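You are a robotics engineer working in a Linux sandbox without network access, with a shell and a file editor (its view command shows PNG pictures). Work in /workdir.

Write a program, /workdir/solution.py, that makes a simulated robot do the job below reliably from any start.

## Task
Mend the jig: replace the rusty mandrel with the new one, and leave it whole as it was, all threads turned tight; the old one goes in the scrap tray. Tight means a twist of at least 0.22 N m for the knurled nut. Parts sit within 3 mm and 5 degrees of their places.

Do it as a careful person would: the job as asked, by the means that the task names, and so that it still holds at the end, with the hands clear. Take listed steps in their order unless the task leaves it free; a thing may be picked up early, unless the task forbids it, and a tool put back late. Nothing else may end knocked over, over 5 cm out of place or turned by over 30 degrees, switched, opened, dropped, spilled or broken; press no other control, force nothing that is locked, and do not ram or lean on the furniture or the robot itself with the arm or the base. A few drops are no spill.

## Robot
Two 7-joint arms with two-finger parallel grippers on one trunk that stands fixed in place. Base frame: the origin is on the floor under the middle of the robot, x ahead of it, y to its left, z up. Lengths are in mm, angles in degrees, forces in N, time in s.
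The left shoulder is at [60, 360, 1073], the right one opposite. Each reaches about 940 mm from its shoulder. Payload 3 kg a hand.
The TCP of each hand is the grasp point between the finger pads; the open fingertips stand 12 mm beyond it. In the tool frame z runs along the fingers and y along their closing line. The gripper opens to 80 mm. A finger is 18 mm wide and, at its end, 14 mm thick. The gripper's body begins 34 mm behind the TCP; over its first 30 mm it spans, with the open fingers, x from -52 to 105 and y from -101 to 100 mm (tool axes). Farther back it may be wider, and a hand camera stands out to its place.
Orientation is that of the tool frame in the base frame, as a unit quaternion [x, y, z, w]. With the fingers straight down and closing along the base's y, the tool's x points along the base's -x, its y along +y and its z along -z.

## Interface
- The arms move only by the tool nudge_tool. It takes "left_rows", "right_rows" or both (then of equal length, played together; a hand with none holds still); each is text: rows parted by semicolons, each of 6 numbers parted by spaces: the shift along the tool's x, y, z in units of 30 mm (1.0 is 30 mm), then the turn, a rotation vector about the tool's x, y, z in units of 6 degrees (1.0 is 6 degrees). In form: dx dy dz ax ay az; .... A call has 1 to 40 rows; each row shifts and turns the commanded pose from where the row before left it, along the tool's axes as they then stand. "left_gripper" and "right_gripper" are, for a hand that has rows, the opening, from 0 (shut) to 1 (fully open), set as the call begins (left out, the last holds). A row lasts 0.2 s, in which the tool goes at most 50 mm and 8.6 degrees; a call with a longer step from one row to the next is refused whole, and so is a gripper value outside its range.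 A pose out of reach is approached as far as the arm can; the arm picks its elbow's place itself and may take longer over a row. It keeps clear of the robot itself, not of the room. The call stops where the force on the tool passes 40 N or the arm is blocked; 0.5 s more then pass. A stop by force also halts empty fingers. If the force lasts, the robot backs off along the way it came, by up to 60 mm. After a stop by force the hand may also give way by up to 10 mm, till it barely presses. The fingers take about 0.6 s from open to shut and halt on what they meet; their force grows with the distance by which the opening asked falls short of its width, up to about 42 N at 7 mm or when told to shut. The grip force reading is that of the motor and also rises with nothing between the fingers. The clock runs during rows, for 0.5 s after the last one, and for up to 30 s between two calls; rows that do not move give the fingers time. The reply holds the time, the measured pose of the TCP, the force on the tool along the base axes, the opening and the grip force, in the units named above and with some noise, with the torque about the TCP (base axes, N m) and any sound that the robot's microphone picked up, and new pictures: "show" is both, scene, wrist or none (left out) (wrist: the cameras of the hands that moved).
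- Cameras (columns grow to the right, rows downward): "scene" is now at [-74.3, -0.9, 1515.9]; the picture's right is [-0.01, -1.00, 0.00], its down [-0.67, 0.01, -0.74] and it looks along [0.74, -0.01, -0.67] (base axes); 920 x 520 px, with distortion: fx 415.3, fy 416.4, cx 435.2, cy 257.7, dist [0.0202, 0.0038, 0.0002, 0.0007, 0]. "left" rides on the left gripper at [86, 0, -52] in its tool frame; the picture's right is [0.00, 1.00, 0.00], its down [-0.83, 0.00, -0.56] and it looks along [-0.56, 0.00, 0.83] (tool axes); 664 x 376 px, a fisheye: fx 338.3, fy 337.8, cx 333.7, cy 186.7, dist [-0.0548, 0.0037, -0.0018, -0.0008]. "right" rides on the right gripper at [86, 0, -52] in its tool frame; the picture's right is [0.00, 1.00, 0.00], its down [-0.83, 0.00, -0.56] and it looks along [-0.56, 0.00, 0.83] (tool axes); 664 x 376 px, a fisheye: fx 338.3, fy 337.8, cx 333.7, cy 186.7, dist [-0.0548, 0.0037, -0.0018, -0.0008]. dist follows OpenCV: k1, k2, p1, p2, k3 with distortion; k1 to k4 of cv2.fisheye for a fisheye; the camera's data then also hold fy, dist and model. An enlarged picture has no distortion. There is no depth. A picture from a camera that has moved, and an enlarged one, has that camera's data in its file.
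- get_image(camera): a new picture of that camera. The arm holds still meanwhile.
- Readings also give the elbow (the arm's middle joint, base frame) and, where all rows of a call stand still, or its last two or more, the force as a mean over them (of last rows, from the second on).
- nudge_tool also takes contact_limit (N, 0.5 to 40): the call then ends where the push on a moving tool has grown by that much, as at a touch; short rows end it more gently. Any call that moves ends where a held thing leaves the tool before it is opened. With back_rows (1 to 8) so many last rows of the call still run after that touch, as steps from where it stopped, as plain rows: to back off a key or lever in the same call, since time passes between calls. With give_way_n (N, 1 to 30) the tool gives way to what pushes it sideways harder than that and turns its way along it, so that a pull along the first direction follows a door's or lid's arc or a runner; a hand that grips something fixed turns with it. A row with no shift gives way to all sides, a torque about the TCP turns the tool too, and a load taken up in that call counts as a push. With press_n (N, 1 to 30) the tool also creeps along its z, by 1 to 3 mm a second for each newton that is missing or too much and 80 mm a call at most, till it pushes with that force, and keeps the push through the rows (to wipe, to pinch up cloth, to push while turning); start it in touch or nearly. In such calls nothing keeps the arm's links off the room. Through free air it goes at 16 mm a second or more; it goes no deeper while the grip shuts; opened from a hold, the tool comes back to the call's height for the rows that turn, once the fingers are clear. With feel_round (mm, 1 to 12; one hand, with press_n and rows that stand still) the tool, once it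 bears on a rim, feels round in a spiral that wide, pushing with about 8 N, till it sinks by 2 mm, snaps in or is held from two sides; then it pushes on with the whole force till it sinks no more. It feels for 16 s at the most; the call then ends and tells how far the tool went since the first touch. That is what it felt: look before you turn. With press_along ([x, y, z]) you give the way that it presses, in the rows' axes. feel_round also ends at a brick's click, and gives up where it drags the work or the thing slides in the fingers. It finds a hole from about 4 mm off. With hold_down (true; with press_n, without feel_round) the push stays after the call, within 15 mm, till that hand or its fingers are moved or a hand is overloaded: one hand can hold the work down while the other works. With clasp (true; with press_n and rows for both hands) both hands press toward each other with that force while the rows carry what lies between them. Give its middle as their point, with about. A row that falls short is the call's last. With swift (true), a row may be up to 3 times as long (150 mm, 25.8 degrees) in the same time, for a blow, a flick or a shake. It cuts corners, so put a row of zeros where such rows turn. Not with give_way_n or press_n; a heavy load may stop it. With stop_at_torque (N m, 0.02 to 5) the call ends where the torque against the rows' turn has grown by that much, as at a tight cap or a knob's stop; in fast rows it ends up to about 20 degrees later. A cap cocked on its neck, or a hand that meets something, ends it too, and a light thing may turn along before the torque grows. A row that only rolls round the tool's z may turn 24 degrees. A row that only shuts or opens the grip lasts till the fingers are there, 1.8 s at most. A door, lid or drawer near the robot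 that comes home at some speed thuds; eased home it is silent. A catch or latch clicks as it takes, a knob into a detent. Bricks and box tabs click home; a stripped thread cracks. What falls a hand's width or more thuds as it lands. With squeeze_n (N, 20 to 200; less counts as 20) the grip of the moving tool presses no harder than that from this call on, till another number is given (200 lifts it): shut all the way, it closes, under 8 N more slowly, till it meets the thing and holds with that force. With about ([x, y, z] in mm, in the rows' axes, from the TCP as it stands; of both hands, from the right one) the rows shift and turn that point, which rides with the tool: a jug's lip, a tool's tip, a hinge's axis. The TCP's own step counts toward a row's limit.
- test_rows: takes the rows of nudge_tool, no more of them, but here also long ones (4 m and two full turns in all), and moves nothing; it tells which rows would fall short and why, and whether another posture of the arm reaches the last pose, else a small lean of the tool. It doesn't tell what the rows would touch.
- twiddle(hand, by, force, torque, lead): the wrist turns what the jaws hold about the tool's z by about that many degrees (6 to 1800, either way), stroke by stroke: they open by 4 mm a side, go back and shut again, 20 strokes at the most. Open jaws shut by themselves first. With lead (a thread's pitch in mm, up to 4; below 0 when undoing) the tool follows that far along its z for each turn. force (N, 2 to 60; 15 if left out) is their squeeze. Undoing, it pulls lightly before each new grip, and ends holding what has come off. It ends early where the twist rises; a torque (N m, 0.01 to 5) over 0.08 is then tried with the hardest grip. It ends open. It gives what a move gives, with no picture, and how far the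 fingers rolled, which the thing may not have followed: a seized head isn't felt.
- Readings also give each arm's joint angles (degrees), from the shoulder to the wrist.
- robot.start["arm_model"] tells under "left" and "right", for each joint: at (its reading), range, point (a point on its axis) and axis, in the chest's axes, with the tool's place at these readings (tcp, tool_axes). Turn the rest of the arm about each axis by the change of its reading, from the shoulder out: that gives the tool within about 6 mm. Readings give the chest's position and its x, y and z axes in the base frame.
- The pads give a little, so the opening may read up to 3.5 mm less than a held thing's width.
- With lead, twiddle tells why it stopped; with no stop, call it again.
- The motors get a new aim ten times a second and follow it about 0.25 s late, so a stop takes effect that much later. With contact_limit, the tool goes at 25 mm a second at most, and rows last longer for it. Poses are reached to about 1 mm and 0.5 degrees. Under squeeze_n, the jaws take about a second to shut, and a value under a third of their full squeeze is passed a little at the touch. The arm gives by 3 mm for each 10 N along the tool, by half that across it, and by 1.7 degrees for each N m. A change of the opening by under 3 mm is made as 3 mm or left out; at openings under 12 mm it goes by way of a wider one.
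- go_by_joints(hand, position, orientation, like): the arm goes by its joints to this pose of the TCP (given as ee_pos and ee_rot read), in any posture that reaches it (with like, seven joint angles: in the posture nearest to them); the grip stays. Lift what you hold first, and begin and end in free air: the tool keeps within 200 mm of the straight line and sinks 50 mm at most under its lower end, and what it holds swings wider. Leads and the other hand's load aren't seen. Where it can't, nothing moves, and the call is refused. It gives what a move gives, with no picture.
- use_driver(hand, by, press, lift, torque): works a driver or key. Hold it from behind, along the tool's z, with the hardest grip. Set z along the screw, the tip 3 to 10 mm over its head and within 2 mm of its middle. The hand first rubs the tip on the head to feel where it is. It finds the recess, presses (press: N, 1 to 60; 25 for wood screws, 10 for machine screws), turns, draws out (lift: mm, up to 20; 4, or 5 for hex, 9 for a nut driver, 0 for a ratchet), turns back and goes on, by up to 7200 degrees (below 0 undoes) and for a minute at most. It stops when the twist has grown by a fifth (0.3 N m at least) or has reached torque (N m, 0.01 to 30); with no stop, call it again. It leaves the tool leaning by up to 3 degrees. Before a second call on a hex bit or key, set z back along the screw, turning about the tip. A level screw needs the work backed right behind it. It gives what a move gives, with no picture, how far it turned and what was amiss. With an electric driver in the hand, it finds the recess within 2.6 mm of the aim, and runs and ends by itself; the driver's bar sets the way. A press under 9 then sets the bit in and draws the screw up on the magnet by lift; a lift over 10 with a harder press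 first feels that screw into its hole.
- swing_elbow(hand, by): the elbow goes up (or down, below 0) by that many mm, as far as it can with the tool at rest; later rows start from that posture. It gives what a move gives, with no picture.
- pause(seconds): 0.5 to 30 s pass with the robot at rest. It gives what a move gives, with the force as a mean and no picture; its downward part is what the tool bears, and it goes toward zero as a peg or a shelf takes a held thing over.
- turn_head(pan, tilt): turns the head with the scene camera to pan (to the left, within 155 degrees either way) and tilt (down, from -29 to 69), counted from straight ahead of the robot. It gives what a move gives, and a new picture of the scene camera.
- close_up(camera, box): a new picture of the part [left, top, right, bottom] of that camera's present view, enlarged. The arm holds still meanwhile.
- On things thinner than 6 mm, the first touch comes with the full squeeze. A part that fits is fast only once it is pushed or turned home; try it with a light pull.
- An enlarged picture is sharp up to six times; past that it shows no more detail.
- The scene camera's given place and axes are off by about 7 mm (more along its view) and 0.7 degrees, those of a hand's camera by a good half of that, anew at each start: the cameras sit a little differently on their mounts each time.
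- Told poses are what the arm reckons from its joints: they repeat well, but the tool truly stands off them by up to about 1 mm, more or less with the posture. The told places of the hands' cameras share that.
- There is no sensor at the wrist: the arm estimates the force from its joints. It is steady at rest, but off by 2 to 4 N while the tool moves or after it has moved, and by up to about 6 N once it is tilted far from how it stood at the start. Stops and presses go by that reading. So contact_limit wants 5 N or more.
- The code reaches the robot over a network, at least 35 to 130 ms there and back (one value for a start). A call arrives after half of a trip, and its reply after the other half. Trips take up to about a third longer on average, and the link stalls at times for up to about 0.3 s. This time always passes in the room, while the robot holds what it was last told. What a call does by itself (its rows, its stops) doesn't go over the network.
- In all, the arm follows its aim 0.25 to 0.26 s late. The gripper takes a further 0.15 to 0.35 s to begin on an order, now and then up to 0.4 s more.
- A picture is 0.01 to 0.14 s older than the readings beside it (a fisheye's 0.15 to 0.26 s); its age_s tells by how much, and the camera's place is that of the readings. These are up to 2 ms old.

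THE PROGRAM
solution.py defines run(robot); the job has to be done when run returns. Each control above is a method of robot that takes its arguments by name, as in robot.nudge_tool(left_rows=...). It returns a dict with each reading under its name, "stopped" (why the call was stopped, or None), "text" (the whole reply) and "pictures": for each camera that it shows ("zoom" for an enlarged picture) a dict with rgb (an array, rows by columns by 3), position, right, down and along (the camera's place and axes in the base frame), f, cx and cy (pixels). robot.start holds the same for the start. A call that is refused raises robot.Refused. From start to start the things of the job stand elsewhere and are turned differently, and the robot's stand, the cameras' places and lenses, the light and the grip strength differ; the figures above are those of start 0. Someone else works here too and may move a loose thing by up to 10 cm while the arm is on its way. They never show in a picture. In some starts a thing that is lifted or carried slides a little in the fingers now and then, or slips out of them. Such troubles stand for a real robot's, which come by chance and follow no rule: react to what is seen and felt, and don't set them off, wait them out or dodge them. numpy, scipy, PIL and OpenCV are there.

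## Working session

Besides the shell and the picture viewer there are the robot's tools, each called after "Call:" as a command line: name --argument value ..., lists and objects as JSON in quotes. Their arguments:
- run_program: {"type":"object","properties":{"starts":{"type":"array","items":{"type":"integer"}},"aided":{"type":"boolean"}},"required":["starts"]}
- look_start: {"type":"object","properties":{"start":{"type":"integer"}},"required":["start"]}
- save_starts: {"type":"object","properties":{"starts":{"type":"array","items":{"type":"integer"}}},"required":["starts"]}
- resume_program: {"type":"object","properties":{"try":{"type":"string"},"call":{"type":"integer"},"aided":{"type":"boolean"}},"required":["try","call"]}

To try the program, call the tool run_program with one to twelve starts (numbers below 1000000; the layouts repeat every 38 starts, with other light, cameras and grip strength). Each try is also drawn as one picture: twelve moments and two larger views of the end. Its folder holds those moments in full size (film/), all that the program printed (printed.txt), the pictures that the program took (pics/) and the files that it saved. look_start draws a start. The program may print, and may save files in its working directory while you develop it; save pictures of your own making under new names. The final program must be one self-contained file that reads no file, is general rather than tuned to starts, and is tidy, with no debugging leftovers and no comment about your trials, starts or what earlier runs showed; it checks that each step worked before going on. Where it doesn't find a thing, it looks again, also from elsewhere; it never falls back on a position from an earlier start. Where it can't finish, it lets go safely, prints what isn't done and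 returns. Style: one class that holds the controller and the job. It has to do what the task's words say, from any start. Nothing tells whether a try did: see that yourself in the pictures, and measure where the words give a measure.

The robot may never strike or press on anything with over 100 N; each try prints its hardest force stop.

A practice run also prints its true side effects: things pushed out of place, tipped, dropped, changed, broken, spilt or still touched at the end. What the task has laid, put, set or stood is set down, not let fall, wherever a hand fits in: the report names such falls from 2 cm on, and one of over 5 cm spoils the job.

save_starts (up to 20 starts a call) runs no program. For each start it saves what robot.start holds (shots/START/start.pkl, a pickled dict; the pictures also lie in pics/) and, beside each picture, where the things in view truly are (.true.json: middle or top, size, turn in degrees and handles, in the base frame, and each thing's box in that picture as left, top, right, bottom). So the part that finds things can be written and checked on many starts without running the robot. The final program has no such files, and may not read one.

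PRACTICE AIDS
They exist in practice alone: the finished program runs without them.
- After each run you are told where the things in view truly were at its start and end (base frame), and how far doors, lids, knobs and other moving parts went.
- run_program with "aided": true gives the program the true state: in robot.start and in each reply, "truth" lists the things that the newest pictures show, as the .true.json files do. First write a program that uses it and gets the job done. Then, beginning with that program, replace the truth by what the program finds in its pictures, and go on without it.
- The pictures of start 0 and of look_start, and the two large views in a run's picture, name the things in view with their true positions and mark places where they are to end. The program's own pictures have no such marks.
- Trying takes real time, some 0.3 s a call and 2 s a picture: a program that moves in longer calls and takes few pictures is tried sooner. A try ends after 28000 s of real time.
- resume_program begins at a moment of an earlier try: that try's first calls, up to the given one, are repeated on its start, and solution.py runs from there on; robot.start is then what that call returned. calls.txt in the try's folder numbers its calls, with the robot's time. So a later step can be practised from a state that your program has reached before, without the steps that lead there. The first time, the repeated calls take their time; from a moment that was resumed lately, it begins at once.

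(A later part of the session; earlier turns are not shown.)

```bash
cd /workdir; cat src/b_vision.py
```

```text
# ------------------------------------------------------------------------------------ vision

# A picture without distortion: log RGB, the camera's pose, its focal length and its centre.
View = namedtuple("View", "image eye focal centre")
Match = namedtuple("Match", "place weights spread quality")


def eye_of(picture):
    axes = np.column_stack([picture["right"], picture["down"], picture["along"]])
    return pose(picture["position"], Rotation.from_matrix(axes).as_matrix())


def box_round(lens, points):
    """The part of a camera's own picture that holds points given in the camera's frame."""
    across = np.linalg.norm(points[:, :2], axis=1, keepdims=True) + 1e-9
    angles = np.arctan2(across, points[:, 2:])
    radii = angles + lens["dist"][0] * angles ** 3 if lens["model"] == "fisheye" else np.tan(angles)
    pixels = lens["f"] * radii * points[:, :2] / across + (lens["cx"], lens["cy"])
    size = np.array(lens["rgb"].shape[1::-1])
    low = np.clip(pixels.min(axis=0) - 22, 0, size - 90)
    return np.r_[low, np.clip(pixels.max(axis=0) + 22, low + 90, size)].astype(int).tolist()


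def project(view, points):
    """The pixels and the depths of points."""
    local = (np.asarray(points, float) - view.eye[:3, 3]) @ view.eye[:3, :3]
    return view.focal * local[..., :2] / np.maximum(local[..., 2:], 1) + view.centre, local[..., 2]


def framed(view, pixels, margin):
    return ((pixels > margin) & (pixels < np.subtract(view.image.shape[1::-1], margin))).all(-1)


def hidden(eye, points, pieces):
    """Which points lie in or behind one of the pieces."""
    result = np.zeros(len(points), bool)
    for blocker in pieces:
        start = blocker.planes[:, :3] @ eye + blocker.planes[:, 3] + 0.15
        rate = (points - eye) @ blocker.planes[:, :3].T
        cross = -start / np.where(np.abs(rate) < 1e-9, 1e-9, rate)
        enter = np.where(rate < 0, cross, 0).max(axis=1)
        result |= enter < np.minimum(np.where(rate >= 0, cross, 1).min(axis=1), 1)
    return result


def outline(view, pieces, blockers, count=260):
    """Visible points on the outlines of the pieces, with outward normals and hues."""
    points, normals, hues = [np.zeros((0, 3))], [np.zeros((0, 2))], [np.zeros((0, 3))]
    for part in pieces:
        corners = part.points[project(view, part.points)[1] > 15]
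        if len(corners) < 4:
            continue
        pixels = project(view, corners)[0]
        order = cv2.convexHull(pixels.astype(np.float32), returnPoints=False).ravel()
        after = np.roll(order, -1)
        sides = pixels[after] - pixels[order]
        lengths = np.linalg.norm(sides, axis=1) + 1e-9
        ends = np.cumsum(lengths)
        marks = np.arange(0.5, ends[-1], 1.5)
        side = np.searchsorted(ends, marks)
        share = ((ends[side] - marks) / lengths[side])[:, None]
        points.append(share * corners[order[side]] + (1 - share) * corners[after[side]])
        normals.append(sides[side, ::-1] * (1, -1) / lengths[side, None])
        hues.append(np.tile(part.hue, (len(side), 1)))
    points, normals, hues = np.vstack(points), np.vstack(normals), np.vstack(hues)
    keep = np.flatnonzero(framed(view, project(view, points)[0], 6))
    keep = keep[::max(1, len(keep) // count)]
    keep = keep[~hidden(view.eye[:3, 3], points[keep], [*pieces, *blockers])]
    return points[keep], normals[keep], hues[keep]


def sample(image, pixels):
    pixels = pixels.astype(np.float32)
    return cv2.remap(image, pixels[..., 0], pixels[..., 1], cv2.INTER_LINEAR,
                     borderMode=cv2.BORDER_REPLICATE)


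def contrast(image, pixels, normals, hues, gap):
    """How well the step across each pixel suits an outline of that hue."""
    step = sample(image, pixels - gap * normals) - sample(image, pixels + gap * normals)
    return np.where(np.any(hues, axis=-1), (step * hues).sum(axis=-1), np.abs(step).max(axis=-1))


def motion(view, points, origin):
    """How the points' pixels move with a shift and a turn about the origin: n x 2 x 6."""
    pixels = project(view, points)[0]
    moves = [*np.eye(3), *[np.radians(np.cross(axis, points - origin)) for axis in np.eye(3)]]
    return np.stack([project(view, points + 0.01 * move)[0] - pixels for move in moves], -1) / 0.01


def match(view, shape, guess, errors, blockers=()):
    """Fits a shape's outline to a picture.

    The columns of errors are the ways in which the guess may be off (a shift and a turn, one
    standard deviation each). The result tells how much of each was needed, what doubt remains
    about these weights, and the share of the outline that lies on an edge.
    """
    random, sharp = np.random.default_rng(0), cv2.GaussianBlur(view.image, (0, 0), 0.8)
    failed = Match(guess, np.zeros(6), np.eye(6), 0.0)

    def place_at(weights):
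        return shifted(guess, *np.split(errors @ weights, 2))

    def edges_at(weights):
        place = place_at(weights)
        points, normals, hues = outline(view, placed(shape, place), blockers)
        return *project(view, points), normals, hues, motion(view, points, place[:3, 3]) @ errors

    def attempt(spreads):
        weights = np.zeros(6)
        for spread in spreads:
            pixels, _, normals, hues, slope = edges_at(weights)
            if len(pixels) < 25:
                return failed
            tries = random.normal(0, spread, (1200, 6)) * (np.arange(1200) > 0)[:, None]
            moves = np.einsum("nij,tj->tni", slope, tries)
            blur = float(np.clip(moves.std() / 9, 0.8, 6))
            steps = contrast(cv2.GaussianBlur(view.image, (0, 0), blur), pixels + moves,
                             normals, hues, 1.2 * blur)
            oddness = 0.002 * ((weights + tries) ** 2).sum(axis=1)
            weights = weights + tries[(np.tanh(steps / 0.25).mean(axis=1) - oddness).argmax()]
        for reach in (7, 5, 3, 3):
            pixels, depths, normals, hues, slope = edges_at(weights)
            if len(pixels) < 25:
                return failed
            shifts = np.arange(-reach - 1, reach + 1.1, 0.25)[:, None]
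            steps = contrast(sharp, pixels + shifts[..., None] * normals, normals, hues, 1.2)
            best = (steps * np.exp(-0.5 * (shifts / (1.5 * reach)) ** 2)).argmax(axis=0)
            misses, strengths = shifts[best, 0], steps[best, np.arange(len(best))]
            noise = np.hypot(0.35, 0.2 * view.focal / depths)
            clear = strengths > np.where(hues.any(axis=1), 0.1, 0.04)
            rows, change = np.einsum("ni,nij->nj", normals, slope), np.zeros(6)
            for _ in range(4):
                left = (misses - rows @ change) / noise
                trust = clear * np.tanh(strengths / 0.2) / (1 + (left / 1.5) ** 2) / noise ** 2
                trust *= min(1, 50 / len(pixels))
                remaining = np.linalg.inv(rows.T @ (trust[:, None] * rows) + np.eye(6))
                change = remaining @ (rows.T @ (trust * misses) - weights)
            weights = weights + change
        return Match(place_at(weights), weights, remaining, np.mean(clear & (np.abs(left) < 2.5)))

    result = failed
    for spreads in [(1.2, 0.5, 0.2, 0.1), (0.4, 0.15), (2, 1, 0.5, 0.2, 0.1), (2, 1, 0.4, 0.15)]:
        result = max(result, attempt(spreads), key=lambda found: found.quality)
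        if result.quality > 0.85:
            break
    return result


CELL = 2.0


def overhead(view, centre, half):
    """The picture, redrawn on a square of the level plane about a centre, and what it covers."""
    eye = pose(view.eye[:3, 3], np.column_stack([X, -Y, -Z]))
    corner = centre + (-half, half, 0)
    top = View(None, eye, (eye[2, 3] - centre[2]) / CELL, np.zeros(2))
    ticks = np.arange(0, 2 * half, CELL)
    grid = corner + ticks[None, :, None] * X - ticks[:, None, None] * Y
    pixels = project(view, grid)[0]
    image = sample(cv2.GaussianBlur(view.image, (0, 0), 1), pixels)
    return top._replace(image=image, centre=-project(top, corner)[0]), grid, framed(view, pixels, 4)


def search(view, shape, stances, centre, half):
    """The likeliest poses of a shape that stands anywhere on a square of a level plane."""
    top, grid, covered = overhead(view, centre, half + 200)
    shape = [part for part in shape if part.hue == shape[0].hue]
    cells = project(top, grid)[0]
    edges = [np.tanh(contrast(top.image, cells, heading(azimuth)[:2], shape[0].hue, 1.2) / 0.25)
             .astype(np.float32) * covered for azimuth in range(0, 360, 20)]
    found = []
    for stance in stances:
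        tall = np.ptp(np.vstack([part.points for part in placed(shape, stance)])[:, 2])
        reach = int(np.clip(4 * top.focal / tall, 8, 45))
        ticks = np.arange(-half, half, 2 * reach * CELL) + reach * CELL
        for x, y in itertools.product(ticks, ticks):
            place = shifted(stance, centre + (x, y, 0))
            if not framed(view, project(view, place[:3, 3])[0], -100):
                continue
            points, normals, _ = outline(top, placed(shape, place), [], 50)
            pixels = project(top, points)[0].round().astype(int)
            if len(pixels) < 10 or not framed(top, pixels, reach + 1).all():
                continue
            sides = np.round(np.degrees(np.arctan2(*normals.T[::-1])) / 20).astype(int)
            scores = sum(edges[side][v - reach:v + reach + 1, u - reach:u + reach + 1]
                         for (u, v), side in zip(pixels, sides)) / len(pixels)
            v, u = np.subtract(np.unravel_index(scores.argmax(), scores.shape), reach)
            scale = project(top, place[:3, 3])[1] / top.focal
            found.append((scores.max(), shifted(place, scale * np.array([u, -v, 0]))))
    best = []
    for _, place in sorted(found, key=lambda item: -item[0]):
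        if len(best) < 6 and all(apart(place, other)[0] > 15 or place[:3, 2] @ other[:3, 2] < 0.8
                                 for other in best):
            best.append(place)
    return best


Bench = namedtuple("Bench", "grid free walls")


def painted(size, outlines):
    """A mask that holds the convex hulls of sets of pixels."""
    mask = np.zeros(size, np.uint8)
    for pixels in outlines:
        cv2.fillConvexPoly(mask, cv2.convexHull(np.round(pixels).astype(np.int32)), 1)
    return mask


def bench_map(view, centre, pieces):
    """The bare bench about a centre, and walls round all that stands on it but the pieces."""
    top, grid, covered = overhead(view, centre, 540)
    known = painted(covered.shape, [project(top, part.points)[0] for part in pieces])
    known = cv2.dilate(known, np.ones((31, 31))) > 0
    near = covered & ~known & (np.linalg.norm(grid - centre, axis=-1) < 200)
    tint = cv2.GaussianBlur(top.image, (0, 0), 1) - np.median(top.image[near], axis=0)
    shade = tint.mean(axis=-1)
    step = cv2.morphologyEx(shade, cv2.MORPH_GRADIENT, np.ones((3, 3)))
    bare = covered & (np.ptp(tint, axis=-1) < 0.12) & (np.abs(shade) < 0.5) & (step < 0.07)
    bare = cv2.morphologyEx(np.uint8(bare), cv2.MORPH_OPEN, np.ones((9, 9)))
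    regions = cv2.connectedComponents(bare, connectivity=4)[1]
    free = np.uint8(regions == np.bincount(regions[near & (bare > 0)]).argmax())
    spanned = cv2.erode(painted(free.shape, [cv2.findNonZero(free)]), np.ones((25, 25)))
    border = grid[(spanned & cv2.dilate(free, np.ones((3, 3))) > free) & ~known][::4]
    return Bench(grid, free, np.vstack([border + z * Z for z in range(10, 260, 20)]))


def free_places(bench, pieces, name, stance, bias):
    """Poses of a part on the bare bench and clear of the pieces, each with a cost."""
    def cells(points):
        return (points - bench.grid[0, 0])[..., :2] * (1, -1) / CELL

    taken = painted(bench.free.shape, [cells(part.points) for part in pieces])
    room = cv2.distanceTransform(np.uint8(bench.free > taken), cv2.DIST_L2, 5) * CELL
    centres, found = bench.grid[::8, ::8][room[::8, ::8] > 15], []
    for yaw in range(0, 360, 15):
        place = turned(yaw * Z) @ stance
        margins = sample(room, cells(centres[:, None] + apply(place, SKINS[name][::7]))).min(axis=1)
        costs = np.where(margins > 8, bias(centres) + 0.6 * np.maximum(0, 45 - margins), np.inf)
        found += [(costs[k], shifted(place, centres[k]))
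                  for k in np.argsort(costs)[:25] if costs[k] < np.inf]
    return found
```

```bash
cd /workdir; cat src/c_arm.py; sed -n 1,330p src/d_job.py
```

```text
# -------------------------------------------------------------------------------------- arms

Arm = namedtuple("Arm", "at limits points axes tool shoulder")
SIDES = {"left": 1, "right": -1}
HOME = np.array([12, 0, 0, 130, 0, 50, 17])
SEEDS = np.array([[20, 40, 0, 90, *wrist, roll] for wrist in ((0, 60), (-130, 40), (130, 40))
                  for roll in (-150, -45, 60)])


def arm_of(start, hand):
    model = start["arm_model"][hand]
    chest = pose(start["chest position"], np.transpose(start["chest axes"]))
    axes = np.array([unit(chest[:3, :3] @ axis) for axis in model["axis"]])
    tool = pose(model["tcp"], Rotation.from_matrix(np.transpose(model["tool_axes"])).as_matrix())
    return Arm(np.array(model["at"]), np.array(model["range"]), apply(chest, model["point"]),
               axes, chest @ tool, apply(chest, (60, 360 * SIDES[hand], 0)))


def forward(arm, joints):
    """The tool's poses for rows of joint angles, and how each joint shifts and turns it."""
    chain, points, axes = np.tile(np.eye(4), (len(joints), 1, 1)), [], []
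    for point, axis, change in zip(arm.points, arm.axes, np.radians(joints - arm.at).T):
        points.append(chain[:, :3, :3] @ point + chain[:, :3, 3])
        axes.append(chain[:, :3, :3] @ axis)
        link = np.tile(np.eye(4), (len(joints), 1, 1))
        link[:, :3, :3] = Rotation.from_rotvec(np.outer(change, axis)).as_matrix()
        link[:, :3, 3] = point - link[:, :3, :3] @ point
        chain = chain @ link
    tools, points, axes = chain @ arm.tool, np.stack(points, 1), np.stack(axes, 1)
    return tools, np.concatenate([np.cross(axes, tools[:, None, :3, 3] - points) / 300, axes], 2)


def inverse(arm, goal, joints, rounds):
    """Leads rows of joint angles to a pose. Also gives the degrees left to the nearest limit."""
    middle, half = arm.limits.mean(axis=1), np.ptp(arm.limits, axis=1) / 2
    for k in range(rounds + 4):
        tools, slopes = forward(arm, joints)
        turns = Rotation.from_matrix(goal[..., :3, :3] @ tools[:, :3, :3].transpose(0, 2, 1))
        miss = np.hstack([(goal[..., :3, 3] - tools[:, :3, 3]) / 300, turns.as_rotvec()])
        step = -0.25 * ((joints - middle) / half) ** 5 * (k < rounds)
        left = miss - np.einsum("nji,nj->ni", slopes, step)
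        square = slopes.transpose(0, 2, 1) @ slopes + 1e-3 * np.eye(6)
        step += (slopes @ np.linalg.solve(square, left[..., None]))[..., 0]
        step /= np.maximum(1, np.abs(step).max(axis=1, keepdims=True) / 0.35)
        joints = np.clip(joints + np.degrees(step), *arm.limits.T)
    slack = (half - np.abs(joints - middle)).min(axis=1)
    return joints, np.where(np.linalg.norm(miss, axis=1) < 0.005, slack, -1)


def follow(arm, joints, goals):
    """The postures in which straight moves from a posture end, and their slack."""
    start = forward(arm, joints[None])[0][0]
    turns = Rotation.from_matrix(goals[:, :3, :3] @ start[:3, :3].T).as_rotvec()
    joints, passed = np.tile(joints, (len(goals), 1)), True
    for share in np.linspace(0, 1, 9)[1:]:
        between = start + share * (goals - start)
        between[:, :3, :3] = Rotation.from_rotvec(share * turns).as_matrix() @ start[:3, :3]
        joints, slack = inverse(arm, between, joints, 2)
        passed &= slack > 2
    return joints, np.where(passed, slack, -1)


def postures(arm, joints, goals, detour, probes):
    """For each goal the best posture and its ease, which is its slack there and nearby.

    A posture that no straight move leads to costs the detour, and is tried for the first goals
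    only. The probes are further poses, counted from the goal, that the arm has to reach.
    """
    first = np.arange(min(len(goals), 80))
    which = np.r_[np.arange(len(goals)), np.repeat(first, len(SEEDS))]
    tools = goals[which]
    others = inverse(arm, tools[len(goals):], np.tile(SEEDS, (len(first), 1)), 22)
    joints, slack = map(np.concatenate, zip(follow(arm, joints, goals), others))
    farther, higher = tools.copy(), pose(110 * Z) @ tools
    farther[:, :3, 3] += 0.012 * (tools[:, :3, 3] - arm.shoulder)
    for nearby in (farther, higher, *[tools @ probe for probe in probes]):
        live = slack > 4
        if live.any():
            slack[live] = np.minimum(slack[live], inverse(arm, nearby[live], joints[live], 2)[1])
    ease = np.where(slack > 4, np.minimum(slack, 25), -np.inf)
    ease[len(goals):] -= detour
    order = np.lexsort((-ease, which))
    best = order[np.searchsorted(which[order], np.arange(len(goals)))]
    return joints[best], ease[best]


# --------------------------------------------------------------------------------------- job

Hold = namedtuple("Hold", "name grip")
Choice = namedtuple("Choice", "score index tool joints")
Pick = namedtuple("Pick", "score hand place grip joints")

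WORK_AREA = [(x, y, BENCH_HEIGHT) for x in (500, 1000) for y in (-480, 480)]
PARKS = {hand: pose((450, 380 * side, 1020), pointing(180, 90)) for hand, side in SIDES.items()}
WAITING_Y = 330
STROKE = 16
NUT_TOUCH = 32.3    # from the nut's axis to the TCP, as the shut fingertips touch the knurl
TIGHT_DRAG = 17     # N along the knurl, which is 0.3 N m
HOPS = [0 * X] + [radius * heading(azimuth) for radius in (1.8, 3.4)
                  for azimuth in (0, 180, 60, 240, 120, 300)]


class Trouble(Exception):
    """A step did not go as planned."""


class Mender:
    """Works both arms and does the job."""

    def __init__(self, robot):
        self.robot, self.state = robot, dict(robot.start)
        self.arms = {hand: arm_of(robot.start, hand) for hand in SIDES}
        self.lenses = robot.start["pictures"]
        self.mounts = {hand: np.linalg.inv(self.tool(hand)) @ eye_of(self.lenses[hand])
                       for hand in SIDES}
        self.head = eye_of(self.lenses["scene"])
        self.fixes = {}                       # how each camera truly sits on its mount
        self.places, self.doubts = {}, {}     # where the things are believed to be
        self.holds, self.lost = {}, set()
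        self.first_view = self.bench = None
        self.hands = list(SIDES)              # the one that is to work the nut comes first
        self.active = self.hands[0]
        self.tight = self.checked = False
        self.random, self.whim = np.random.default_rng(0), 0

    # What is known.

    def tool(self, hand):
        rotation = Rotation.from_quat(self.state[f"{hand}_ee_rot"]).as_matrix()
        return pose(self.state[f"{hand}_ee_pos"], rotation)

    def width(self, hand):
        return self.state[f"{hand}_grip_width"]

    def joints(self, hand):
        return np.array(self.state[f"{hand}_joint angles"], float)

    def bench_level(self):
        return self.places["jig"][2, 3] if "jig" in self.places else BENCH_HEIGHT

    def holder_of(self, name):
        return next((hand for hand, hold in self.holds.items() if hold.name == name), None)

    def free_hands(self):
        return [hand for hand in self.hands if hand not in self.holds]

    def others(self, *names):
        return [name for name in self.places if name not in names and name not in self.lost]

    def pieces(self, names):
        return [part for name in names for part in placed(SHAPES[name], self.places[name])]

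    def obstacles(self, *ignored):
        points = [apply(self.places[name], SKINS[name]) for name in self.others(*ignored)]
        return np.vstack([self.bench.walls if self.bench else np.zeros((0, 3)), *points])

    def within(self, carrier, place):
        return np.linalg.inv(self.places[carrier]) @ place

    def in_tray(self, place):
        return (np.abs(self.within("tray", place)[:3, 3]) < (90, 46, 24)).all()

    def carrier(self, name):
        """The thing that a part stands in or lies in, if any."""
        if name not in PARTS or name in self.lost or self.holder_of(name):
            return None
        for carrier, seats in (("jig", [pose()]), ("holder", HOLDER_SEATS)):
            if carrier in self.places:
                place = self.within(carrier, self.places[name])
                near = min(np.linalg.norm((place - seat)[:2, 3]) for seat in seats)
                if near < 10 and abs(place[2, 2]) > 0.9:
                    return carrier
        return "tray" if "tray" in self.places and self.in_tray(self.places[name]) else None

    def seat(self, name, rise=0):
        return self.places["jig"] @ pose((PARTS[name].seat + rise) * Z)

    def rise(self, name):
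        """How far a part is above its seat in the jig."""
        return self.within("jig", self.places[name])[2, 3] - PARTS[name].seat

    def seated(self, name):
        if self.carrier(name) != "jig":
            return False
        angle = min(apart(place, self.seat(name))[1] for place in alike(name, self.places[name]))
        return abs(self.rise(name)) < 3 and angle < 5

    def in_way(self, name):
        """Whether a part is still in a hand, or where the hands work on the jig."""
        points = apply(self.places[name], SKINS[name])
        return name not in self.lost and (
            self.holder_of(name) or gap(WORKING_ROOM, self.places["jig"], points) < -5)

    def nut_aside(self):
        if self.holder_of("nut"):
            return abs(self.places["nut"][1, 3]) > WAITING_Y - 20
        return not self.in_way("nut")

    # Moving.

    def call(self, control, **arguments):
        """Uses a control of the robot and keeps track of what the hands hold."""
        reply = getattr(self.robot, control)(**arguments)
        self.state.update(reply)
        for hand, (name, grip) in list(self.holds.items()):
            self.places[name] = self.tool(hand) @ np.linalg.inv(grip)
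            if self.width(hand) < PARTS[name].widths[0]:
                del self.holds[hand]
                self.lost.add(name)
                raise Trouble(f"the {NAMES[name]} slipped out of the fingers")
        return reply

    def play(self, hand, way, **options):
        """Leads a hand through poses, and tells why it stopped if it did."""
        self.active = hand
        for k in range(0, len(way), 40):
            rows = rows_of([self.tool(hand), *way[k:k + 40]])
            stopped = self.call("nudge_tool", **{f"{hand}_rows": rows}, **options)["stopped"]
            if stopped:
                return stopped
        return None

    def drive(self, hand, way):
        stopped = self.play(hand, way)
        if stopped or (apart(self.tool(hand), way[-1]) > (5, 3)).any():
            raise Trouble(f"the {hand} hand did not get to its goal ({stopped or 'it fell short'})")

    def move(self, hand, goal):
        self.drive(hand, line(self.tool(hand), goal, 12, 4))

    def feel(self, hand, goal, step, limit):
        """Moves gently till the goal or a touch, and tells how far is left.

        The force reading drifts, so an early stop is tried once more, a little more firmly.
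        """
        start = self.tool(hand)
        for push in (limit, limit + 3):
            self.play(hand, line(self.tool(hand), goal, step), contact_limit=push)
            left = apart(self.tool(hand), goal)[0]
            if left < 5 or push > limit:
                return left
            self.play(hand, line(self.tool(hand), start, 2)[:1])

    def spread(self, hand, opening):
        self.play(hand, [self.tool(hand)], **{f"{hand}_gripper": min(1, opening / 80)})

    def route(self, hand, goal):
        """A way along the straight line to a pose, raised wherever something is near."""
        start, hold = self.tool(hand), self.holds.get(hand)
        body = hand_shape(round(self.width(hand)))
        if hold:
            body = body + placed(SHAPES[hold.name], np.linalg.inv(hold.grip))
        obstacles = self.obstacles(hold and hold.name)
        pace = 20 if hold else 35
        steps, lifts = [start, *line(start, goal, pace, 7)], []
        for step in steps:
            lifts.append(max(0, self.bench_level() + 25 - lowest(body, step)))
            while gap(body, shifted(step, lifts[-1] * Z), obstacles) < 15:
                lifts[-1] += 6
        lifts = maximum_filter1d(lifts, 3)
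        lifts = np.minimum(np.maximum.accumulate(lifts), np.maximum.accumulate(lifts[::-1])[::-1])
        steps = [shifted(step, lift * Z) for step, lift in zip(steps, lifts)]
        return [*line(start, steps[0], pace / 2), *through([steps[0], *steps], 1.3 * pace),
                *through([steps[-1], steps[-1], goal], pace / 2)]

    def passable(self, hand, way):
        rows = rows_of([self.tool(hand), *way[::-1][::len(way) // 40 + 1][::-1]])
        return "every row is in reach" in self.robot.test_rows(**{f"{hand}_rows": rows})["text"]

    def drawn_in(self, hand, place, reach, height):
        """The pose, brought within a reach of the shoulder and to a height over the bench."""
        outward = (place[:3, 3] - self.arms[hand].shoulder) * (1, 1, 0)
        back = max(0, np.linalg.norm(outward) - reach) * unit(outward)
        return shifted(place, (self.bench_level() + height - place[2, 3]) * Z - back)

    def travel(self, hand, goal, like):
        """Goes to a pose and ends in about that posture, turning the wrist over in free air."""
        ends, slack = follow(self.arms[hand], self.joints(hand), goal[None])
        way = self.route(hand, goal)
        if slack[0] < 0 or np.abs(ends[0] - like).max() > 90 or not self.passable(hand, way):
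            self.drive(hand, self.route(hand, self.drawn_in(hand, self.tool(hand), 600, 300)))
            stage = self.drawn_in(hand, goal, 600, 300)
            self.call("go_by_joints", hand=hand, position=stage[:3, 3].tolist(), like=like.tolist(),
                      orientation=Rotation.from_matrix(stage[:3, :3]).as_quat().tolist())
            way = self.route(hand, goal)
            if not self.passable(hand, way):
                raise Trouble(f"the {hand} arm can't reach its goal")
        self.drive(hand, way)

    def park(self, *hands):
        for hand in hands:
            if hand not in self.holds and apart(self.tool(hand), PARKS[hand])[0] > 20:
                self.travel(hand, PARKS[hand], HOME)

    def make_way(self, hand):
        self.park(*[other for other in SIDES if other != hand])

    # Looking.

    def view(self, camera, points=None):
        """An enlarged picture that holds the points, or all that a hand's camera sees."""
        lens, eye = self.lenses[camera], self.head
        if camera in SIDES:
            self.call("pause", seconds=0.5)
            eye = self.tool(camera) @ self.mounts[camera]
        part = [0, 0, *lens["rgb"].shape[1::-1]]
        if points is not None:
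            part = box_round(lens, apply(np.linalg.inv(eye), points))
        picture = self.robot.close_up(camera=camera, box=part)["pictures"]["zoom"]
        return View(np.log(np.float32(picture["rgb"]) + 15),
                    eye_of(picture) @ self.fixes.get(camera, pose()), picture["f"],
                    np.array([picture["cx"], picture["cy"]]))

    def overview(self, pan):
        self.head = eye_of(self.call("turn_head", pan=pan, tilt=42)["pictures"]["scene"])
        return self.view("scene", apply(turned(pan * Z), WORK_AREA))

    def calibrate(self, camera, view, shape, place, errors, blockers=()):
        """Learns how a camera truly sits, from a shape whose pose is known. Corrects the view."""
        mm, degrees = errors
        swing = np.radians(np.cross(np.eye(3), place[:3, 3] - view.eye[:3, 3]).T)
        columns = np.block([[mm * np.eye(3), degrees * swing], [0 * swing, degrees * np.eye(3)]])
        found = match(view, shape, place, columns, blockers)
        if found.quality < 0.5:
            raise Trouble(f"the {camera} camera could not be checked")
        eye = place @ np.linalg.inv(found.place) @ view.eye
        self.fixes[camera] = self.fixes.get(camera, pose()) @ np.linalg.inv(view.eye) @ eye
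        return view._replace(eye=eye)

    def blockers(self, *names):
        """What may hide the named things. The tray is too shallow to count."""
        covers = [placed(finger_cover(self.width(hand), 16), self.tool(hand)) for hand in SIDES]
        return sum(covers, self.pieces(self.others("tray", *names)))

    def locate(self, view, name, guesses, doubt, least):
        """Puts a thing where the best of the guesses fits the picture, if that is well enough."""
        errors, blockers = np.linalg.cholesky(doubt), self.blockers(name)
        found = max((match(view, SHAPES["scrap" if name == "old" and self.in_tray(guess) else name],
                           guess, errors, blockers) for guess in guesses),
                    key=lambda found: found.quality, default=None)
        if not found or found.quality < least:
            return False
        place = found.place
        if name in self.places and name not in PARTS:
            place = nearest(alike(name, place), self.places[name])
            for rider in [rider for rider in self.places if self.carrier(rider) == name]:
                self.places[rider] = place @ self.within(name, self.places[rider])
        self.places[name], self.doubts[name] = place, errors @ found.spread @ errors.T
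        self.lost.discard(name)
        return True

    def locate_held(self, view, hand):
        """Sees how a part sits in the fingers, where it may have slid or swung."""
        name, tool = self.holds[hand].name, self.tool(hand)
        axes = np.kron(np.eye(2), tool[:3, :3])
        for slide, least in ((2.5, 0.75), (8, 0.5)):
            doubt = axes @ np.diag(np.square([slide, 0.5, slide, 0.4, slide, 0.4])) @ axes.T
            if self.locate(view, name, [self.places[name]], doubt, least):
                self.holds[hand] = Hold(name, self.within(name, tool))
                return
        raise Trouble(f"the {NAMES[name]} can't be made out in the fingers")

    def look(self, hand, *names):
        """Renews the poses of things with a hand's camera, those of their carriers first."""
        if hand not in self.fixes:
            self.spread(hand, 46)
            marks, tool = pad_marks(self.width(hand)), self.tool(hand)
            view = self.view(hand, apply(tool, [(x, y, 0) for x in (-12, 24) for y in (-42, 42)]))
            self.calibrate(hand, view, marks, tool, (4.5, 0.3),
                           placed(finger_cover(self.width(hand), 1.5), tool))
        names = list(dict.fromkeys([*filter(None, map(self.carrier, names)), *names]))
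        view = self.view(hand, np.vstack([apply(self.places[name], SKINS[name]) for name in names]))
        for name in names:
            if self.holder_of(name):
                self.locate_held(view, hand)
            elif not self.locate(view, name, [self.places[name]],
                                 self.doubts[name] + doubt_of(1, 0.6, 0.2, 0.4), 0.55):
                if name != "jig":
                    self.lost.add(name)
                    raise Trouble(f"the {NAMES[name]} is not where it was expected")

    def overlook(self, hand, point):
        """Brings a hand's camera high over the bench in front of a point."""
        outward = point - self.arms[hand].shoulder
        azimuth = np.degrees(np.arctan2(outward[1], outward[0]))
        tool = pose(point - 100 * heading(azimuth), pointing(180 + azimuth, 90))
        self.make_way(hand)
        self.travel(hand, self.drawn_in(hand, tool, 700, 240), HOME)

    def niches(self, name):
        """The places in the jig and in the holder where a part may stand."""
        if name == "rest":
            return [self.seat(name), *[self.seat(name, 16) @ turned(yaw * Z) for yaw in (0, -6, 6)],
                    *[self.seat(name, -3) @ turned(yaw * Z) for yaw in range(25, 160, 8)]]
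        if name == "nut":
            return [self.seat(name, THREAD_LENGTH)]
        seats = HOLDER_SEATS if name == "new" and "holder" in self.others() else []
        return [self.places["holder"] @ seat for seat in seats] + [self.seat(name)]

    def find(self, view, name):
        """Searches a picture for a thing that is lost or not yet known."""
        def in_sight(places):
            points = [apply(place, SKINS[name][::5]) for place in places]
            return [place for place, dots in zip(places, points)
                    if np.mean(framed(view, project(view, dots)[0], 0)
                               & ~hidden(view.eye[:3, 3], dots, self.blockers(name))) > 0.4]

        sway = np.linalg.norm(self.places["jig"][:3, 3] - view.eye[:3, 3]) / 300
        centre = self.places.get(name, self.places["jig"])[:3, 3] * (1, 1, 0)
        stances = [turned(yaw * Z) @ stance for stance in STANCES[name]
                   for yaw in yaws_of(name, stance)]
        if name in PARTS:
            found = self.locate(view, name, in_sight(self.niches(name)), doubt_of(1.5, 2, 1.5, 3), 0.52)
        if name not in PARTS or not found:
```

```bash
cd /workdir; sed -n 330,830p src/d_job.py
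```

```text
        if name not in PARTS or not found:
            guesses = search(view, SHAPES[name], stances, centre + self.bench_level() * Z,
                             260 if name in self.places else 480)
            doubt = doubt_of(7, 7, 9, 6) if name in PARTS else doubt_of(5, 0.7, 0.3, 3)
            found = self.locate(view, name, in_sight(guesses), doubt, 0.68)
        if found:
            self.doubts[name] += doubt_of(sway, 0.3, 0.1, sway / 3)

    def views(self):
        """Pictures of the bench, from one place after another."""
        if len(self.places) < len(NAMES):
            yield self.first_view
        elif self.active in self.fixes:
            yield self.view(self.active)
        self.park(*SIDES)
        yield self.overview(0)
        for hand in self.free_hands():
            for aside in (0, 250):
                self.overlook(hand, self.places["jig"][:3, 3] + aside * SIDES[hand] * Y)
                self.look(hand, "jig")
                yield self.view(hand)
        self.park(*SIDES)
        for pan in (25, -25):
            yield self.overview(pan)

    def find_lost(self):
        for view in self.views():
            for name in [name for name in NAMES if name in self.lost]:
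                self.find(view, name)
            if not self.lost:
                return
        raise Trouble("can't find the " + " and the ".join(NAMES[name] for name in self.lost))

    def survey(self):
        """Finds the jig from afar and from near, and corrects the scene camera by it."""
        stack = {name: pose(PARTS[name].seat * Z) for name in ("rest", "nut", "old")}
        whole = SHAPES["jig"] + [part for name in stack for part in placed(SHAPES[name], stack[name])]
        stances = [turned(yaw * Z) for yaw in yaws_of("jig", pose())]
        self.park(*SIDES)
        for pan in (0, 30, -30):
            view = self.overview(pan)
            guesses = search(view, whole, stances, 750 * heading(pan) + BENCH_HEIGHT * Z, 500)
            fits = [match(view, whole, guess, np.diag([5, 5, 8, 0.2, 0.2, 3])) for guess in guesses]
            found = max(fits, key=lambda found: found.quality, default=None)
            if found and found.quality > 0.5:
                break
        else:
            raise Trouble("can't find the jig")
        self.places = {"jig": found.place, **{name: found.place @ stack[name] for name in stack}}
        self.doubts = {name: doubt_of(0.5, 0.5, 0.4, 0.4) for name in stack}
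        self.doubts["jig"] = doubt_of(12, 12, 0.1, 2)
        self.overlook(self.hands[0], found.place[:3, 3])
        self.look(self.hands[0], "jig")
        if np.trace(self.doubts["jig"]) > 25:
            raise Trouble("the jig can't be made out from near")
        self.first_view = self.calibrate("scene", view, whole, self.places["jig"], (7, 0.5))
        self.lost = {"holder", "tray", "new"}

    def map_bench(self):
        centre = self.places["jig"][:3, 3] * (1, 0, 1)
        self.bench = bench_map(self.first_view, centre, self.pieces(self.others()))
        self.hands.sort(key=lambda hand: SIDES[hand] * self.within("jig", self.places["new"])[1, 3])

    # Planning. A goal is a pair of a cost and a part's pose.

    def seats(self, name):
        rises = (THREAD_LENGTH, 12, 18, 24) if name == "nut" else (0,)
        return [(rise - rises[0], self.seat(name, rise) @ turned(yaw * Z))
                for rise in rises for yaw in range(0, 360, 180 if name == "rest" else 5)]

    def tray_places(self):
        return [((abs(along) + abs(yaw)) / 2,
                 self.places["tray"] @ pose((along, 0, TRAY_FLOOR), turn((end + yaw) * Z)) @ LYING)
                for end in (0, 180) for yaw in (0, -8, 8, -16, 16) for along in (0, -14, 14)]

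    def spots(self, name, stance, bias):
        """Free places on the bench, the near ones first. A bias adds to the cost of points."""
        taken = self.pieces(self.others(name)) + placed(WORKING_ROOM, self.places["jig"])
        here = self.places[name][:3, 3]
        return free_places(self.bench, taken, name, stance, lambda points: (
            bias(points) + 0.05 * np.linalg.norm(points - here, axis=1)))

    def bench_places(self, name):
        """Where to lay a part. Ground that both arms reach is kept for passing a mandrel on."""
        def bias(points):
            reach = np.max([np.linalg.norm((points - arm.shoulder)[:, :2], axis=1)
                            for arm in self.arms.values()], axis=0)
            if name == "rest" and not self.tight:
                return 0.3 * np.maximum(0, 800 - reach)
            return 30 + 0.6 * np.maximum(0, reach - 730)

        return self.spots(name, PARTS[name].laid, bias)

    def choose(self, hand, joints, tools, costs, body, obstacles, detour, probes=()):
        """Of some poses for a hand, the one that is cheap, easy to reach and has room, if any."""
        costs = costs + self.random.normal(0, self.whim, len(costs))
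        far = np.linalg.norm(tools[:, :3, 3] - self.arms[hand].shoulder, axis=1) > 1000
        costs[far | (lowest(body, tools) < self.bench_level() + 1)] = np.inf
        order = np.argsort(costs)[:np.isfinite(costs).sum()]
        if not len(order):
            return None
        reached, ease = postures(self.arms[hand], joints, tools[order], detour, probes)
        scores, best = ease - costs[order], None
        for k in np.argsort(-scores)[:np.isfinite(scores).sum()]:
            if best and scores[k] + 24 <= best.score:
                break
            room = gap(body, tools[order[k]], obstacles)
            score = scores[k] + 3 * min(room, 8)
            if room > 1 and (not best or score > best.score):
                best = Choice(score, order[k], tools[order[k]], reached[k])
        return best

    def plan_put(self, hand, name, place, grip, joints, goals):
        """The best goal for a part that a hand holds at a place, if it reaches one."""
        if not goals:
            return None
        costs, places = map(np.array, zip(*goals))
        turns = np.degrees(Rotation.from_matrix(places[:, :3, :3] @ place[:3, :3].T).magnitude())
        return self.choose(hand, joints, over_ground(name, places, grip)[0], costs + 0.1 * turns,
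                           swept_hand(round(PARTS[name].widths[1]) + 7), self.obstacles(name), 30)

    def plan_held(self, name, goals):
        hand = self.holder_of(name)
        return self.plan_put(hand, name, self.places[name], self.holds[hand].grip,
                             self.joints(hand), goals)

    def plan_pick(self, name, goals, hands):
        """The best hand and grip with which to bring a part to one of the goals, if any."""
        frames, obstacles, best = np.array(alike(name, self.places[name])), self.obstacles(), None
        for (k, hand), (rank, grip) in itertools.product(enumerate(hands),
                                                         enumerate(PARTS[name].grips)):
            tools, lifts = over_ground(name, frames, grip)
            costs = np.where(lifts < 9, 3 * lifts + 10 * k + 6 * rank, np.inf)
            pick = self.choose(hand, self.joints(hand), tools, costs,
                               swept_hand(PARTS[name].opening), obstacles, 3)
            if not pick or best and pick.score + 49 < best.score:
                continue
            frame = frames[pick.index]
            put = self.plan_put(hand, name, frame, np.linalg.inv(frame) @ pick.tool, pick.joints, goals)
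            if put and (not best or pick.score + put.score > best.score):
                best = Pick(pick.score + put.score, hand, frame, grip, pick.joints)
        return best

    # Handling parts.

    def inspect(self, hand, name, tool, joints):
        """Looks at a part from a distance, with the hand already turned as for the grip."""
        mount, middle = self.mounts[hand], self.places[name][:3, 3]
        options = list(itertools.product((230, 290), (0, 12, -12, -22)))
        tools = [pose(middle, tool[:3, :3]) @ pose(-apply(mount, distance * turn(up * X) @ Z))
                 for distance, up in options]
        choice = self.choose(hand, joints, np.array(tools), 2.0 * np.arange(len(tools)),
                             placed(hand_shape(60), pose(10 * Z)), self.obstacles(), np.inf)
        if choice:
            self.make_way(hand)
            self.travel(hand, choice.tool, choice.joints)
            self.look(hand, name)

    def face(self, hand, name, grip, joints):
        """Brings the open hand in front of a part, looking again till the part's pose is sure."""
        def front():
            return over_ground(name, self.places[name], grip)[0] @ pose(-STANDOFF * Z)

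        self.make_way(hand)
        self.spread(hand, PARTS[name].opening)
        self.travel(hand, front(), joints)
        for _ in range(3):
            self.look(hand, name)
            change = apart(self.tool(hand), front())[0]
            if change > 20:
                break
            self.move(hand, front())
            if change < 5:
                return
        raise Trouble(f"the {NAMES[name]} lies otherwise than it seemed")

    def grasp(self, hand, name, tool):
        """Comes in along the fingers and shuts them."""
        if self.feel(hand, tool, 3, 8) > 4:
            raise Trouble(f"something is in the way of the grip on the {NAMES[name]}")
        self.spread(hand, 0)
        low, high = PARTS[name].widths
        if not low < self.width(hand) < high:
            self.doubts[name] += doubt_of(4, 3, 3, 4)
            raise Trouble(f"the fingers missed the {NAMES[name]}")

    def back_off(self, hand):
        """Opens the fingers a little and draws them back."""
        self.spread(hand, self.width(hand) + 11)
        self.holds.pop(hand, None)
        self.play(hand, line(self.tool(hand), self.tool(hand) @ pose(-STANDOFF * Z), 9))

    def release(self, hand, place):
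        """Lets go of a part that should come to rest at a place, and sees where it did."""
        name = self.holds.pop(hand).name
        self.places[name], self.doubts[name] = place, doubt_of(3, 2, 2, 3)
        self.back_off(hand)
        self.look(hand, name)

    def fetch(self, name, goals):
        """Gets a part into a hand: for one of the goals, or else to lay it where that can be done."""
        if not self.holder_of(name):
            hands = self.free_hands()
            for near in (False, True):
                pick = (self.plan_pick(name, goals(), hands)
                        or self.plan_pick(name, self.bench_places(name), hands))
                if not pick:
                    raise Trouble(f"no hand can take the {NAMES[name]}")
                hands, self.places[name] = [pick.hand], pick.place
                if not near:
                    self.inspect(pick.hand, name, pick.place @ pick.grip, pick.joints)
            self.face(pick.hand, name, pick.grip, pick.joints)
            tool = over_ground(name, self.places[name], pick.grip)[0]
            self.grasp(pick.hand, name, tool)
            self.holds[pick.hand] = Hold(name, self.within(name, tool))
        self.make_way(self.holder_of(name))
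        return self.holder_of(name)

    def lay(self, name, goals):
        """Sets a part down at one of the goals, or else on a free spot of the bench."""
        hand = self.fetch(name, goals)
        for height in (50, 20):
            options = goals()
            put = self.plan_held(name, options)
            if not put:
                options = self.bench_places(name)
                put = self.plan_held(name, options)
            if not put:
                raise Trouble(f"there is no place to lay the {NAMES[name]}")
            place = options[put.index][1]
            self.travel(hand, shifted(put.tool, height * Z), put.joints)
            if height > 20:
                self.look(hand, *(("tray", name) if self.in_tray(place) else (name,)))
        if self.feel(hand, shifted(put.tool, -5 * Z), 1.5, 6) > 11:
            raise Trouble(f"something is in the way of the {NAMES[name]}")
        self.release(hand, place)

    def present(self, name, heights):
        """Brings a part over its seat and lowers it by stages, looking and correcting at each.

        Gives the hand and the seat in the jig's frame. If the grip won't do for the seat, the
        part is laid down to be taken anew.
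        """
        hand, goals = self.fetch(name, lambda: self.seats(name)), self.seats(name)
        put = self.plan_held(name, goals)
        if not put:
            self.lay(name, lambda: [])
            raise Trouble(f"the {NAMES[name]} needs another grip")
        seat = self.within("jig", goals[put.index][1])
        self.travel(hand, self.aim(hand, seat, heights[0]), put.joints)
        for height in heights[1:]:
            self.look(hand, "jig", name)
            self.move(hand, shifted(self.aim(hand, seat, 0), (self.rise(name) - seat[2, 3]
                                                              + PARTS[name].seat) * Z))
            if self.feel(hand, self.aim(hand, seat, height), 5, 7) > 4:
                raise Trouble(f"the {NAMES[name]} caught on the way to its seat")
        return hand, seat

    def aim(self, hand, seat, height):
        """The tool's pose that holds its part at a height over a seat in the jig."""
        return self.places["jig"] @ pose(height * Z) @ seat @ self.holds[hand].grip

    # Turning the nut. The posts and the mandrel leave the hand only a short stroke, so the nut
    # is loosened and tightened in the grip, and run along its thread with the fingertips.

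    def nut_grip(self, azimuth):
        rise = np.clip(self.rise("nut"), 0, THREAD_LENGTH)
        return self.seat("nut", rise) @ turned(azimuth * Z) @ PARTS["nut"].grips[0]

    def fingertips(self, azimuth, press, left):
        """The pose in which the shut fingertips press so far into the nut's side."""
        return (self.seat("nut") @ turned(azimuth * Z)
                @ pose((press - NUT_TOUCH, left, 0), pointing(0, 20)))

    def face_nut(self):
        """Brings a hand in front of the nut, from the side with the most room to turn it."""
        azimuths, back = np.arange(-42, 28, 2), np.linalg.inv(self.nut_grip(0))
        grips = [back @ self.nut_grip(azimuth) for azimuth in (STROKE / 2, STROKE)]
        rolls = [back @ self.fingertips(0, press, left) for press in (3, -4) for left in (-16, 16)]
        opening = PARTS["nut"].opening
        body = sum([placed(hand_shape(opening), place) for place in grips]
                   + [placed(hand_shape(5), place) for place in rolls], swept_hand(opening))
        for hand in self.free_hands():
            choice = self.choose(hand, self.joints(hand), np.array([*map(self.nut_grip, azimuths)]),
                                 0.2 * np.abs(azimuths + STROKE / 2), body,
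                                 self.obstacles("nut", "old" if self.seated("old") else "new"
                                                if self.seated("new") else None), 3, grips[1:])
            if choice:
                azimuth = azimuths[choice.index]
                self.places["nut"] = self.seat("nut", self.rise("nut")) @ turned(azimuth * Z)
                self.inspect(hand, "nut", choice.tool, choice.joints)
                self.face(hand, "nut", PARTS["nut"].grips[0], choice.joints)
                return hand, azimuth
        raise Trouble("no hand has room to turn the nut")

    def strokes(self, hand, azimuth, sense, count):
        """Turns the nut in the grip: anticlockwise from above for sense 1."""
        arc = [self.nut_grip(azimuth + by) for by in np.linspace(0, STROKE, 9)]
        self.spread(hand, PARTS["nut"].opening)
        if self.feel(hand, arc[0], 3, 8) > 4:
            raise Trouble("something is in the way of the grip on the nut")
        for _ in range(count):
            self.move(hand, arc[::sense][0])
            self.spread(hand, 0)
            self.play(hand, arc[::sense][1:])
            self.spread(hand, PARTS["nut"].opening)
        self.move(hand, arc[0])
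        self.move(hand, arc[0] @ pose(-STANDOFF * Z))

    def roll(self, hand, azimuth, sense, count):
        """Rolls the nut with the fingertips, by about a quarter turn each time."""
        cycle = [self.fingertips(azimuth, press, sense * left) for press, left in (
            (3, 16), (3, 16), (3, 8), (3, -5), (3, -16), (-4, -16), (-4, 0), (-4, 16))]
        self.spread(hand, 5)
        for done in range(0, count, 5):
            self.move(hand, cycle[-1])
            self.play(hand, cycle * min(5, count - done))
        self.move(hand, self.nut_grip(azimuth) @ pose(-STANDOFF * Z))

    def resists(self, hand, azimuth):
        """Whether the nut stands a drag along its knurl that is well over the torque asked."""
        self.spread(hand, 5)
        self.move(hand, self.fingertips(azimuth, -4, -9))
        free = np.array(self.state[f"{hand}_contact_force"])
        pressed, dragged = self.fingertips(azimuth, 9, -9), self.fingertips(azimuth, 9, 0)
        self.play(hand, through([self.tool(hand), pressed, pressed, dragged], 1.5))
        drag = (free - self.state[f"{hand}_contact_force"]) @ -self.tool(hand)[:3, 1]
        self.play(hand, line(self.tool(hand), self.fingertips(azimuth, -16, -16), 6))
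        self.move(hand, self.nut_grip(azimuth) @ pose(-STANDOFF * Z))
        return drag > TIGHT_DRAG

    def gauge_nut(self, hand):
        """How far the nut stands above its seat now."""
        self.spread(hand, PARTS["nut"].opening)
        self.doubts["nut"] = doubt_of(0.1, 3, 0.3, 0.1)
        self.look(hand, "nut")
        return self.rise("nut")

    # The steps of the job.

    def take_nut_off(self):
        if self.carrier("nut") == "jig":
            self.unscrew_nut()
        hand = self.fetch("nut", lambda: self.seats("nut"))
        goals = self.spots("nut", pose(44 * Z), lambda points: (
            np.where(SIDES[hand] * points[:, 1] > WAITING_Y, 0, np.inf)))
        wait = self.plan_held("nut", goals)
        if wait:
            self.travel(hand, wait.tool, wait.joints)
        else:
            self.lay("nut", lambda: [])

    def unscrew_nut(self):
        hand, azimuth = self.face_nut()
        for _ in range(4):
            left = np.clip(THREAD_LENGTH - self.rise("nut"), 0, THREAD_LENGTH)
            if left > 3:
                self.strokes(hand, azimuth, 1, 1)
            self.roll(hand, azimuth, 1, round(2.5 * left) + 5)
            if self.gauge_nut(hand) > THREAD_LENGTH - 2:
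                self.grasp(hand, "nut", self.nut_grip(azimuth))
                if self.feel(hand, shifted(self.tool(hand), 10 * Z), 2, 7) < 3:
                    self.holds[hand] = Hold("nut", PARTS["nut"].grips[0])
                    self.call("pause", seconds=0.5)
                    return
                self.back_off(hand)
        raise Trouble("the nut does not come off")

    def fit_mandrel(self):
        hand, seat = self.present("new", (58, 25))
        for hop in HOPS:
            self.look(hand, "jig", "new")
            self.move(hand, shifted(self.aim(hand, seat, 22), hop))
            if self.feel(hand, shifted(self.aim(hand, seat, -2), hop), 1.5, 6) < 10:
                self.release(hand, self.places["jig"] @ seat)
                return
            self.move(hand, self.aim(hand, seat, 25))
        raise Trouble("the new mandrel does not go into the jig")

    def put_nut_on(self):
        hand, seat = self.present("nut", (130, 25))
        self.look(hand, "jig", "nut")
        self.move(hand, self.aim(hand, seat, 20))
        if self.feel(hand, self.aim(hand, seat, -2), 1.5, 6) > 12:
            raise Trouble("the nut does not slide down the mandrel")
        self.release(hand, self.places["jig"] @ seat @ pose(
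            (PARTS["nut"].seat + THREAD_LENGTH - seat[2, 3]) * Z))

    def tighten_nut(self):
        hand, azimuth = self.face_nut()
        for _ in range(5):
            left = np.clip(self.rise("nut"), 0, THREAD_LENGTH)
            self.roll(hand, azimuth, -1, round(2.5 * left) + 6)
            if self.gauge_nut(hand) < 2:
                self.strokes(hand, azimuth, -1, 3)
                self.tight = self.resists(hand, azimuth)
                if self.tight:
                    return
        raise Trouble("the nut does not come tight")

    def put_rest_back(self):
        hand, seat = self.present("rest", (115, 22))
        for _ in range(3):
            self.look(hand, "jig", "rest")
            self.move(hand, self.aim(hand, seat, 18))
            down = self.tool(hand)[2, :3] * -1
            self.play(hand, [self.tool(hand)] * 2, press_n=10, feel_round=4,
                      press_along=down.tolist())
            if self.rise("rest") < 5:
                self.release(hand, self.places["jig"] @ seat)
                return
            self.move(hand, self.aim(hand, seat, 22))
        raise Trouble("the paper rest does not go onto its pins")

    def check(self):
        """Takes the hands away and sees from afar that the parts are where they belong."""
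        self.park(*SIDES)
        view = self.overview(0)
        for name in ("rest", "new", "old"):
            if not self.locate(view, name, [self.places[name]], doubt_of(2, 0.5, 0.5, 1), 0.35):
                self.lost.add(name)
        self.checked = not self.lost

    # The job.

    def recover(self):
        """Frees the hand that was at work, unless it holds a part, and lets all come to rest."""
        hand = self.active
        if hand not in self.holds and self.tool(hand)[2, 3] < self.bench_level() + 130:
            back = self.tool(hand) @ pose(-STANDOFF * Z)
            if gap(hand_shape(round(self.width(hand)) + 11), back, self.obstacles()) > 1:
                self.back_off(hand)
            else:
                self.spread(hand, self.width(hand) + 11)
        self.call("pause", seconds=2)

    def attempt(self, action):
        """Runs an action, and tells whether it got through."""
        try:
            action()
            return True
        except (Trouble, self.robot.Refused) as trouble:
            print(f"{self.state['time_s']:.0f} s: {trouble}")
            return False

    def steps(self):
        """The steps in their order: words, whether it is done, what does it, whether it is vital."""
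        return [
            ("find the jig", lambda: self.first_view, self.survey, True),
            ("find all the things", lambda: not self.lost, self.find_lost, self.lost != {"old"}),
            ("map the bench", lambda: self.bench, self.map_bench, True),
            ("lay the paper rest aside", lambda: self.tight or not self.in_way("rest"),
             lambda: self.lay("rest", lambda: self.bench_places("rest")), True),
            ("take the nut off", lambda: self.seated("new") or self.nut_aside(),
             self.take_nut_off, True),
            ("take the rusty mandrel out", lambda: self.tight or not self.in_way("old"),
             lambda: self.lay("old", lambda: self.tray_places() + self.bench_places("old")), True),
            ("fit the new mandrel", lambda: self.seated("new"), self.fit_mandrel, True),
            ("put the nut on", lambda: self.carrier("nut") == "jig", self.put_nut_on, True),
            ("tighten the nut", lambda: self.tight, self.tighten_nut, True),
            ("lay the rusty mandrel in the scrap tray", lambda: self.carrier("old") == "tray",
             lambda: self.lay("old", self.tray_places), False),
            ("put the paper rest back", lambda: self.seated("rest"), self.put_rest_back, True),
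            ("check the result", lambda: self.checked, self.check, True),
        ]

    def mend(self):
        """Does the first step that is open, again and again, so that a mishap is made good."""
        failures, given_up = Counter(), []
        while True:
            due = (step for step in self.steps() if step[0] not in given_up and not step[1]())
            words, done, action, vital = next(due, (None,) * 4)
            if not words:
                break
            self.whim = 3 * failures[words]
            if not self.attempt(action):
                self.attempt(self.recover)
            elif done():
                continue
            failures[words] += 1
            if failures[words] == 6:
                given_up.append(words)
                if vital:
                    break
        for name, _ in list(self.holds.values()):
            self.attempt(lambda: self.lay(name, lambda: []))
        self.attempt(lambda: self.park(*SIDES))
        if given_up:
            print("Not done, and what depends on it: " + "; ".join(given_up) + ".")
        else:
            print("The jig is mended, and the rusty mandrel lies in the scrap tray.")


def run(robot):
    Mender(robot).mend()
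```

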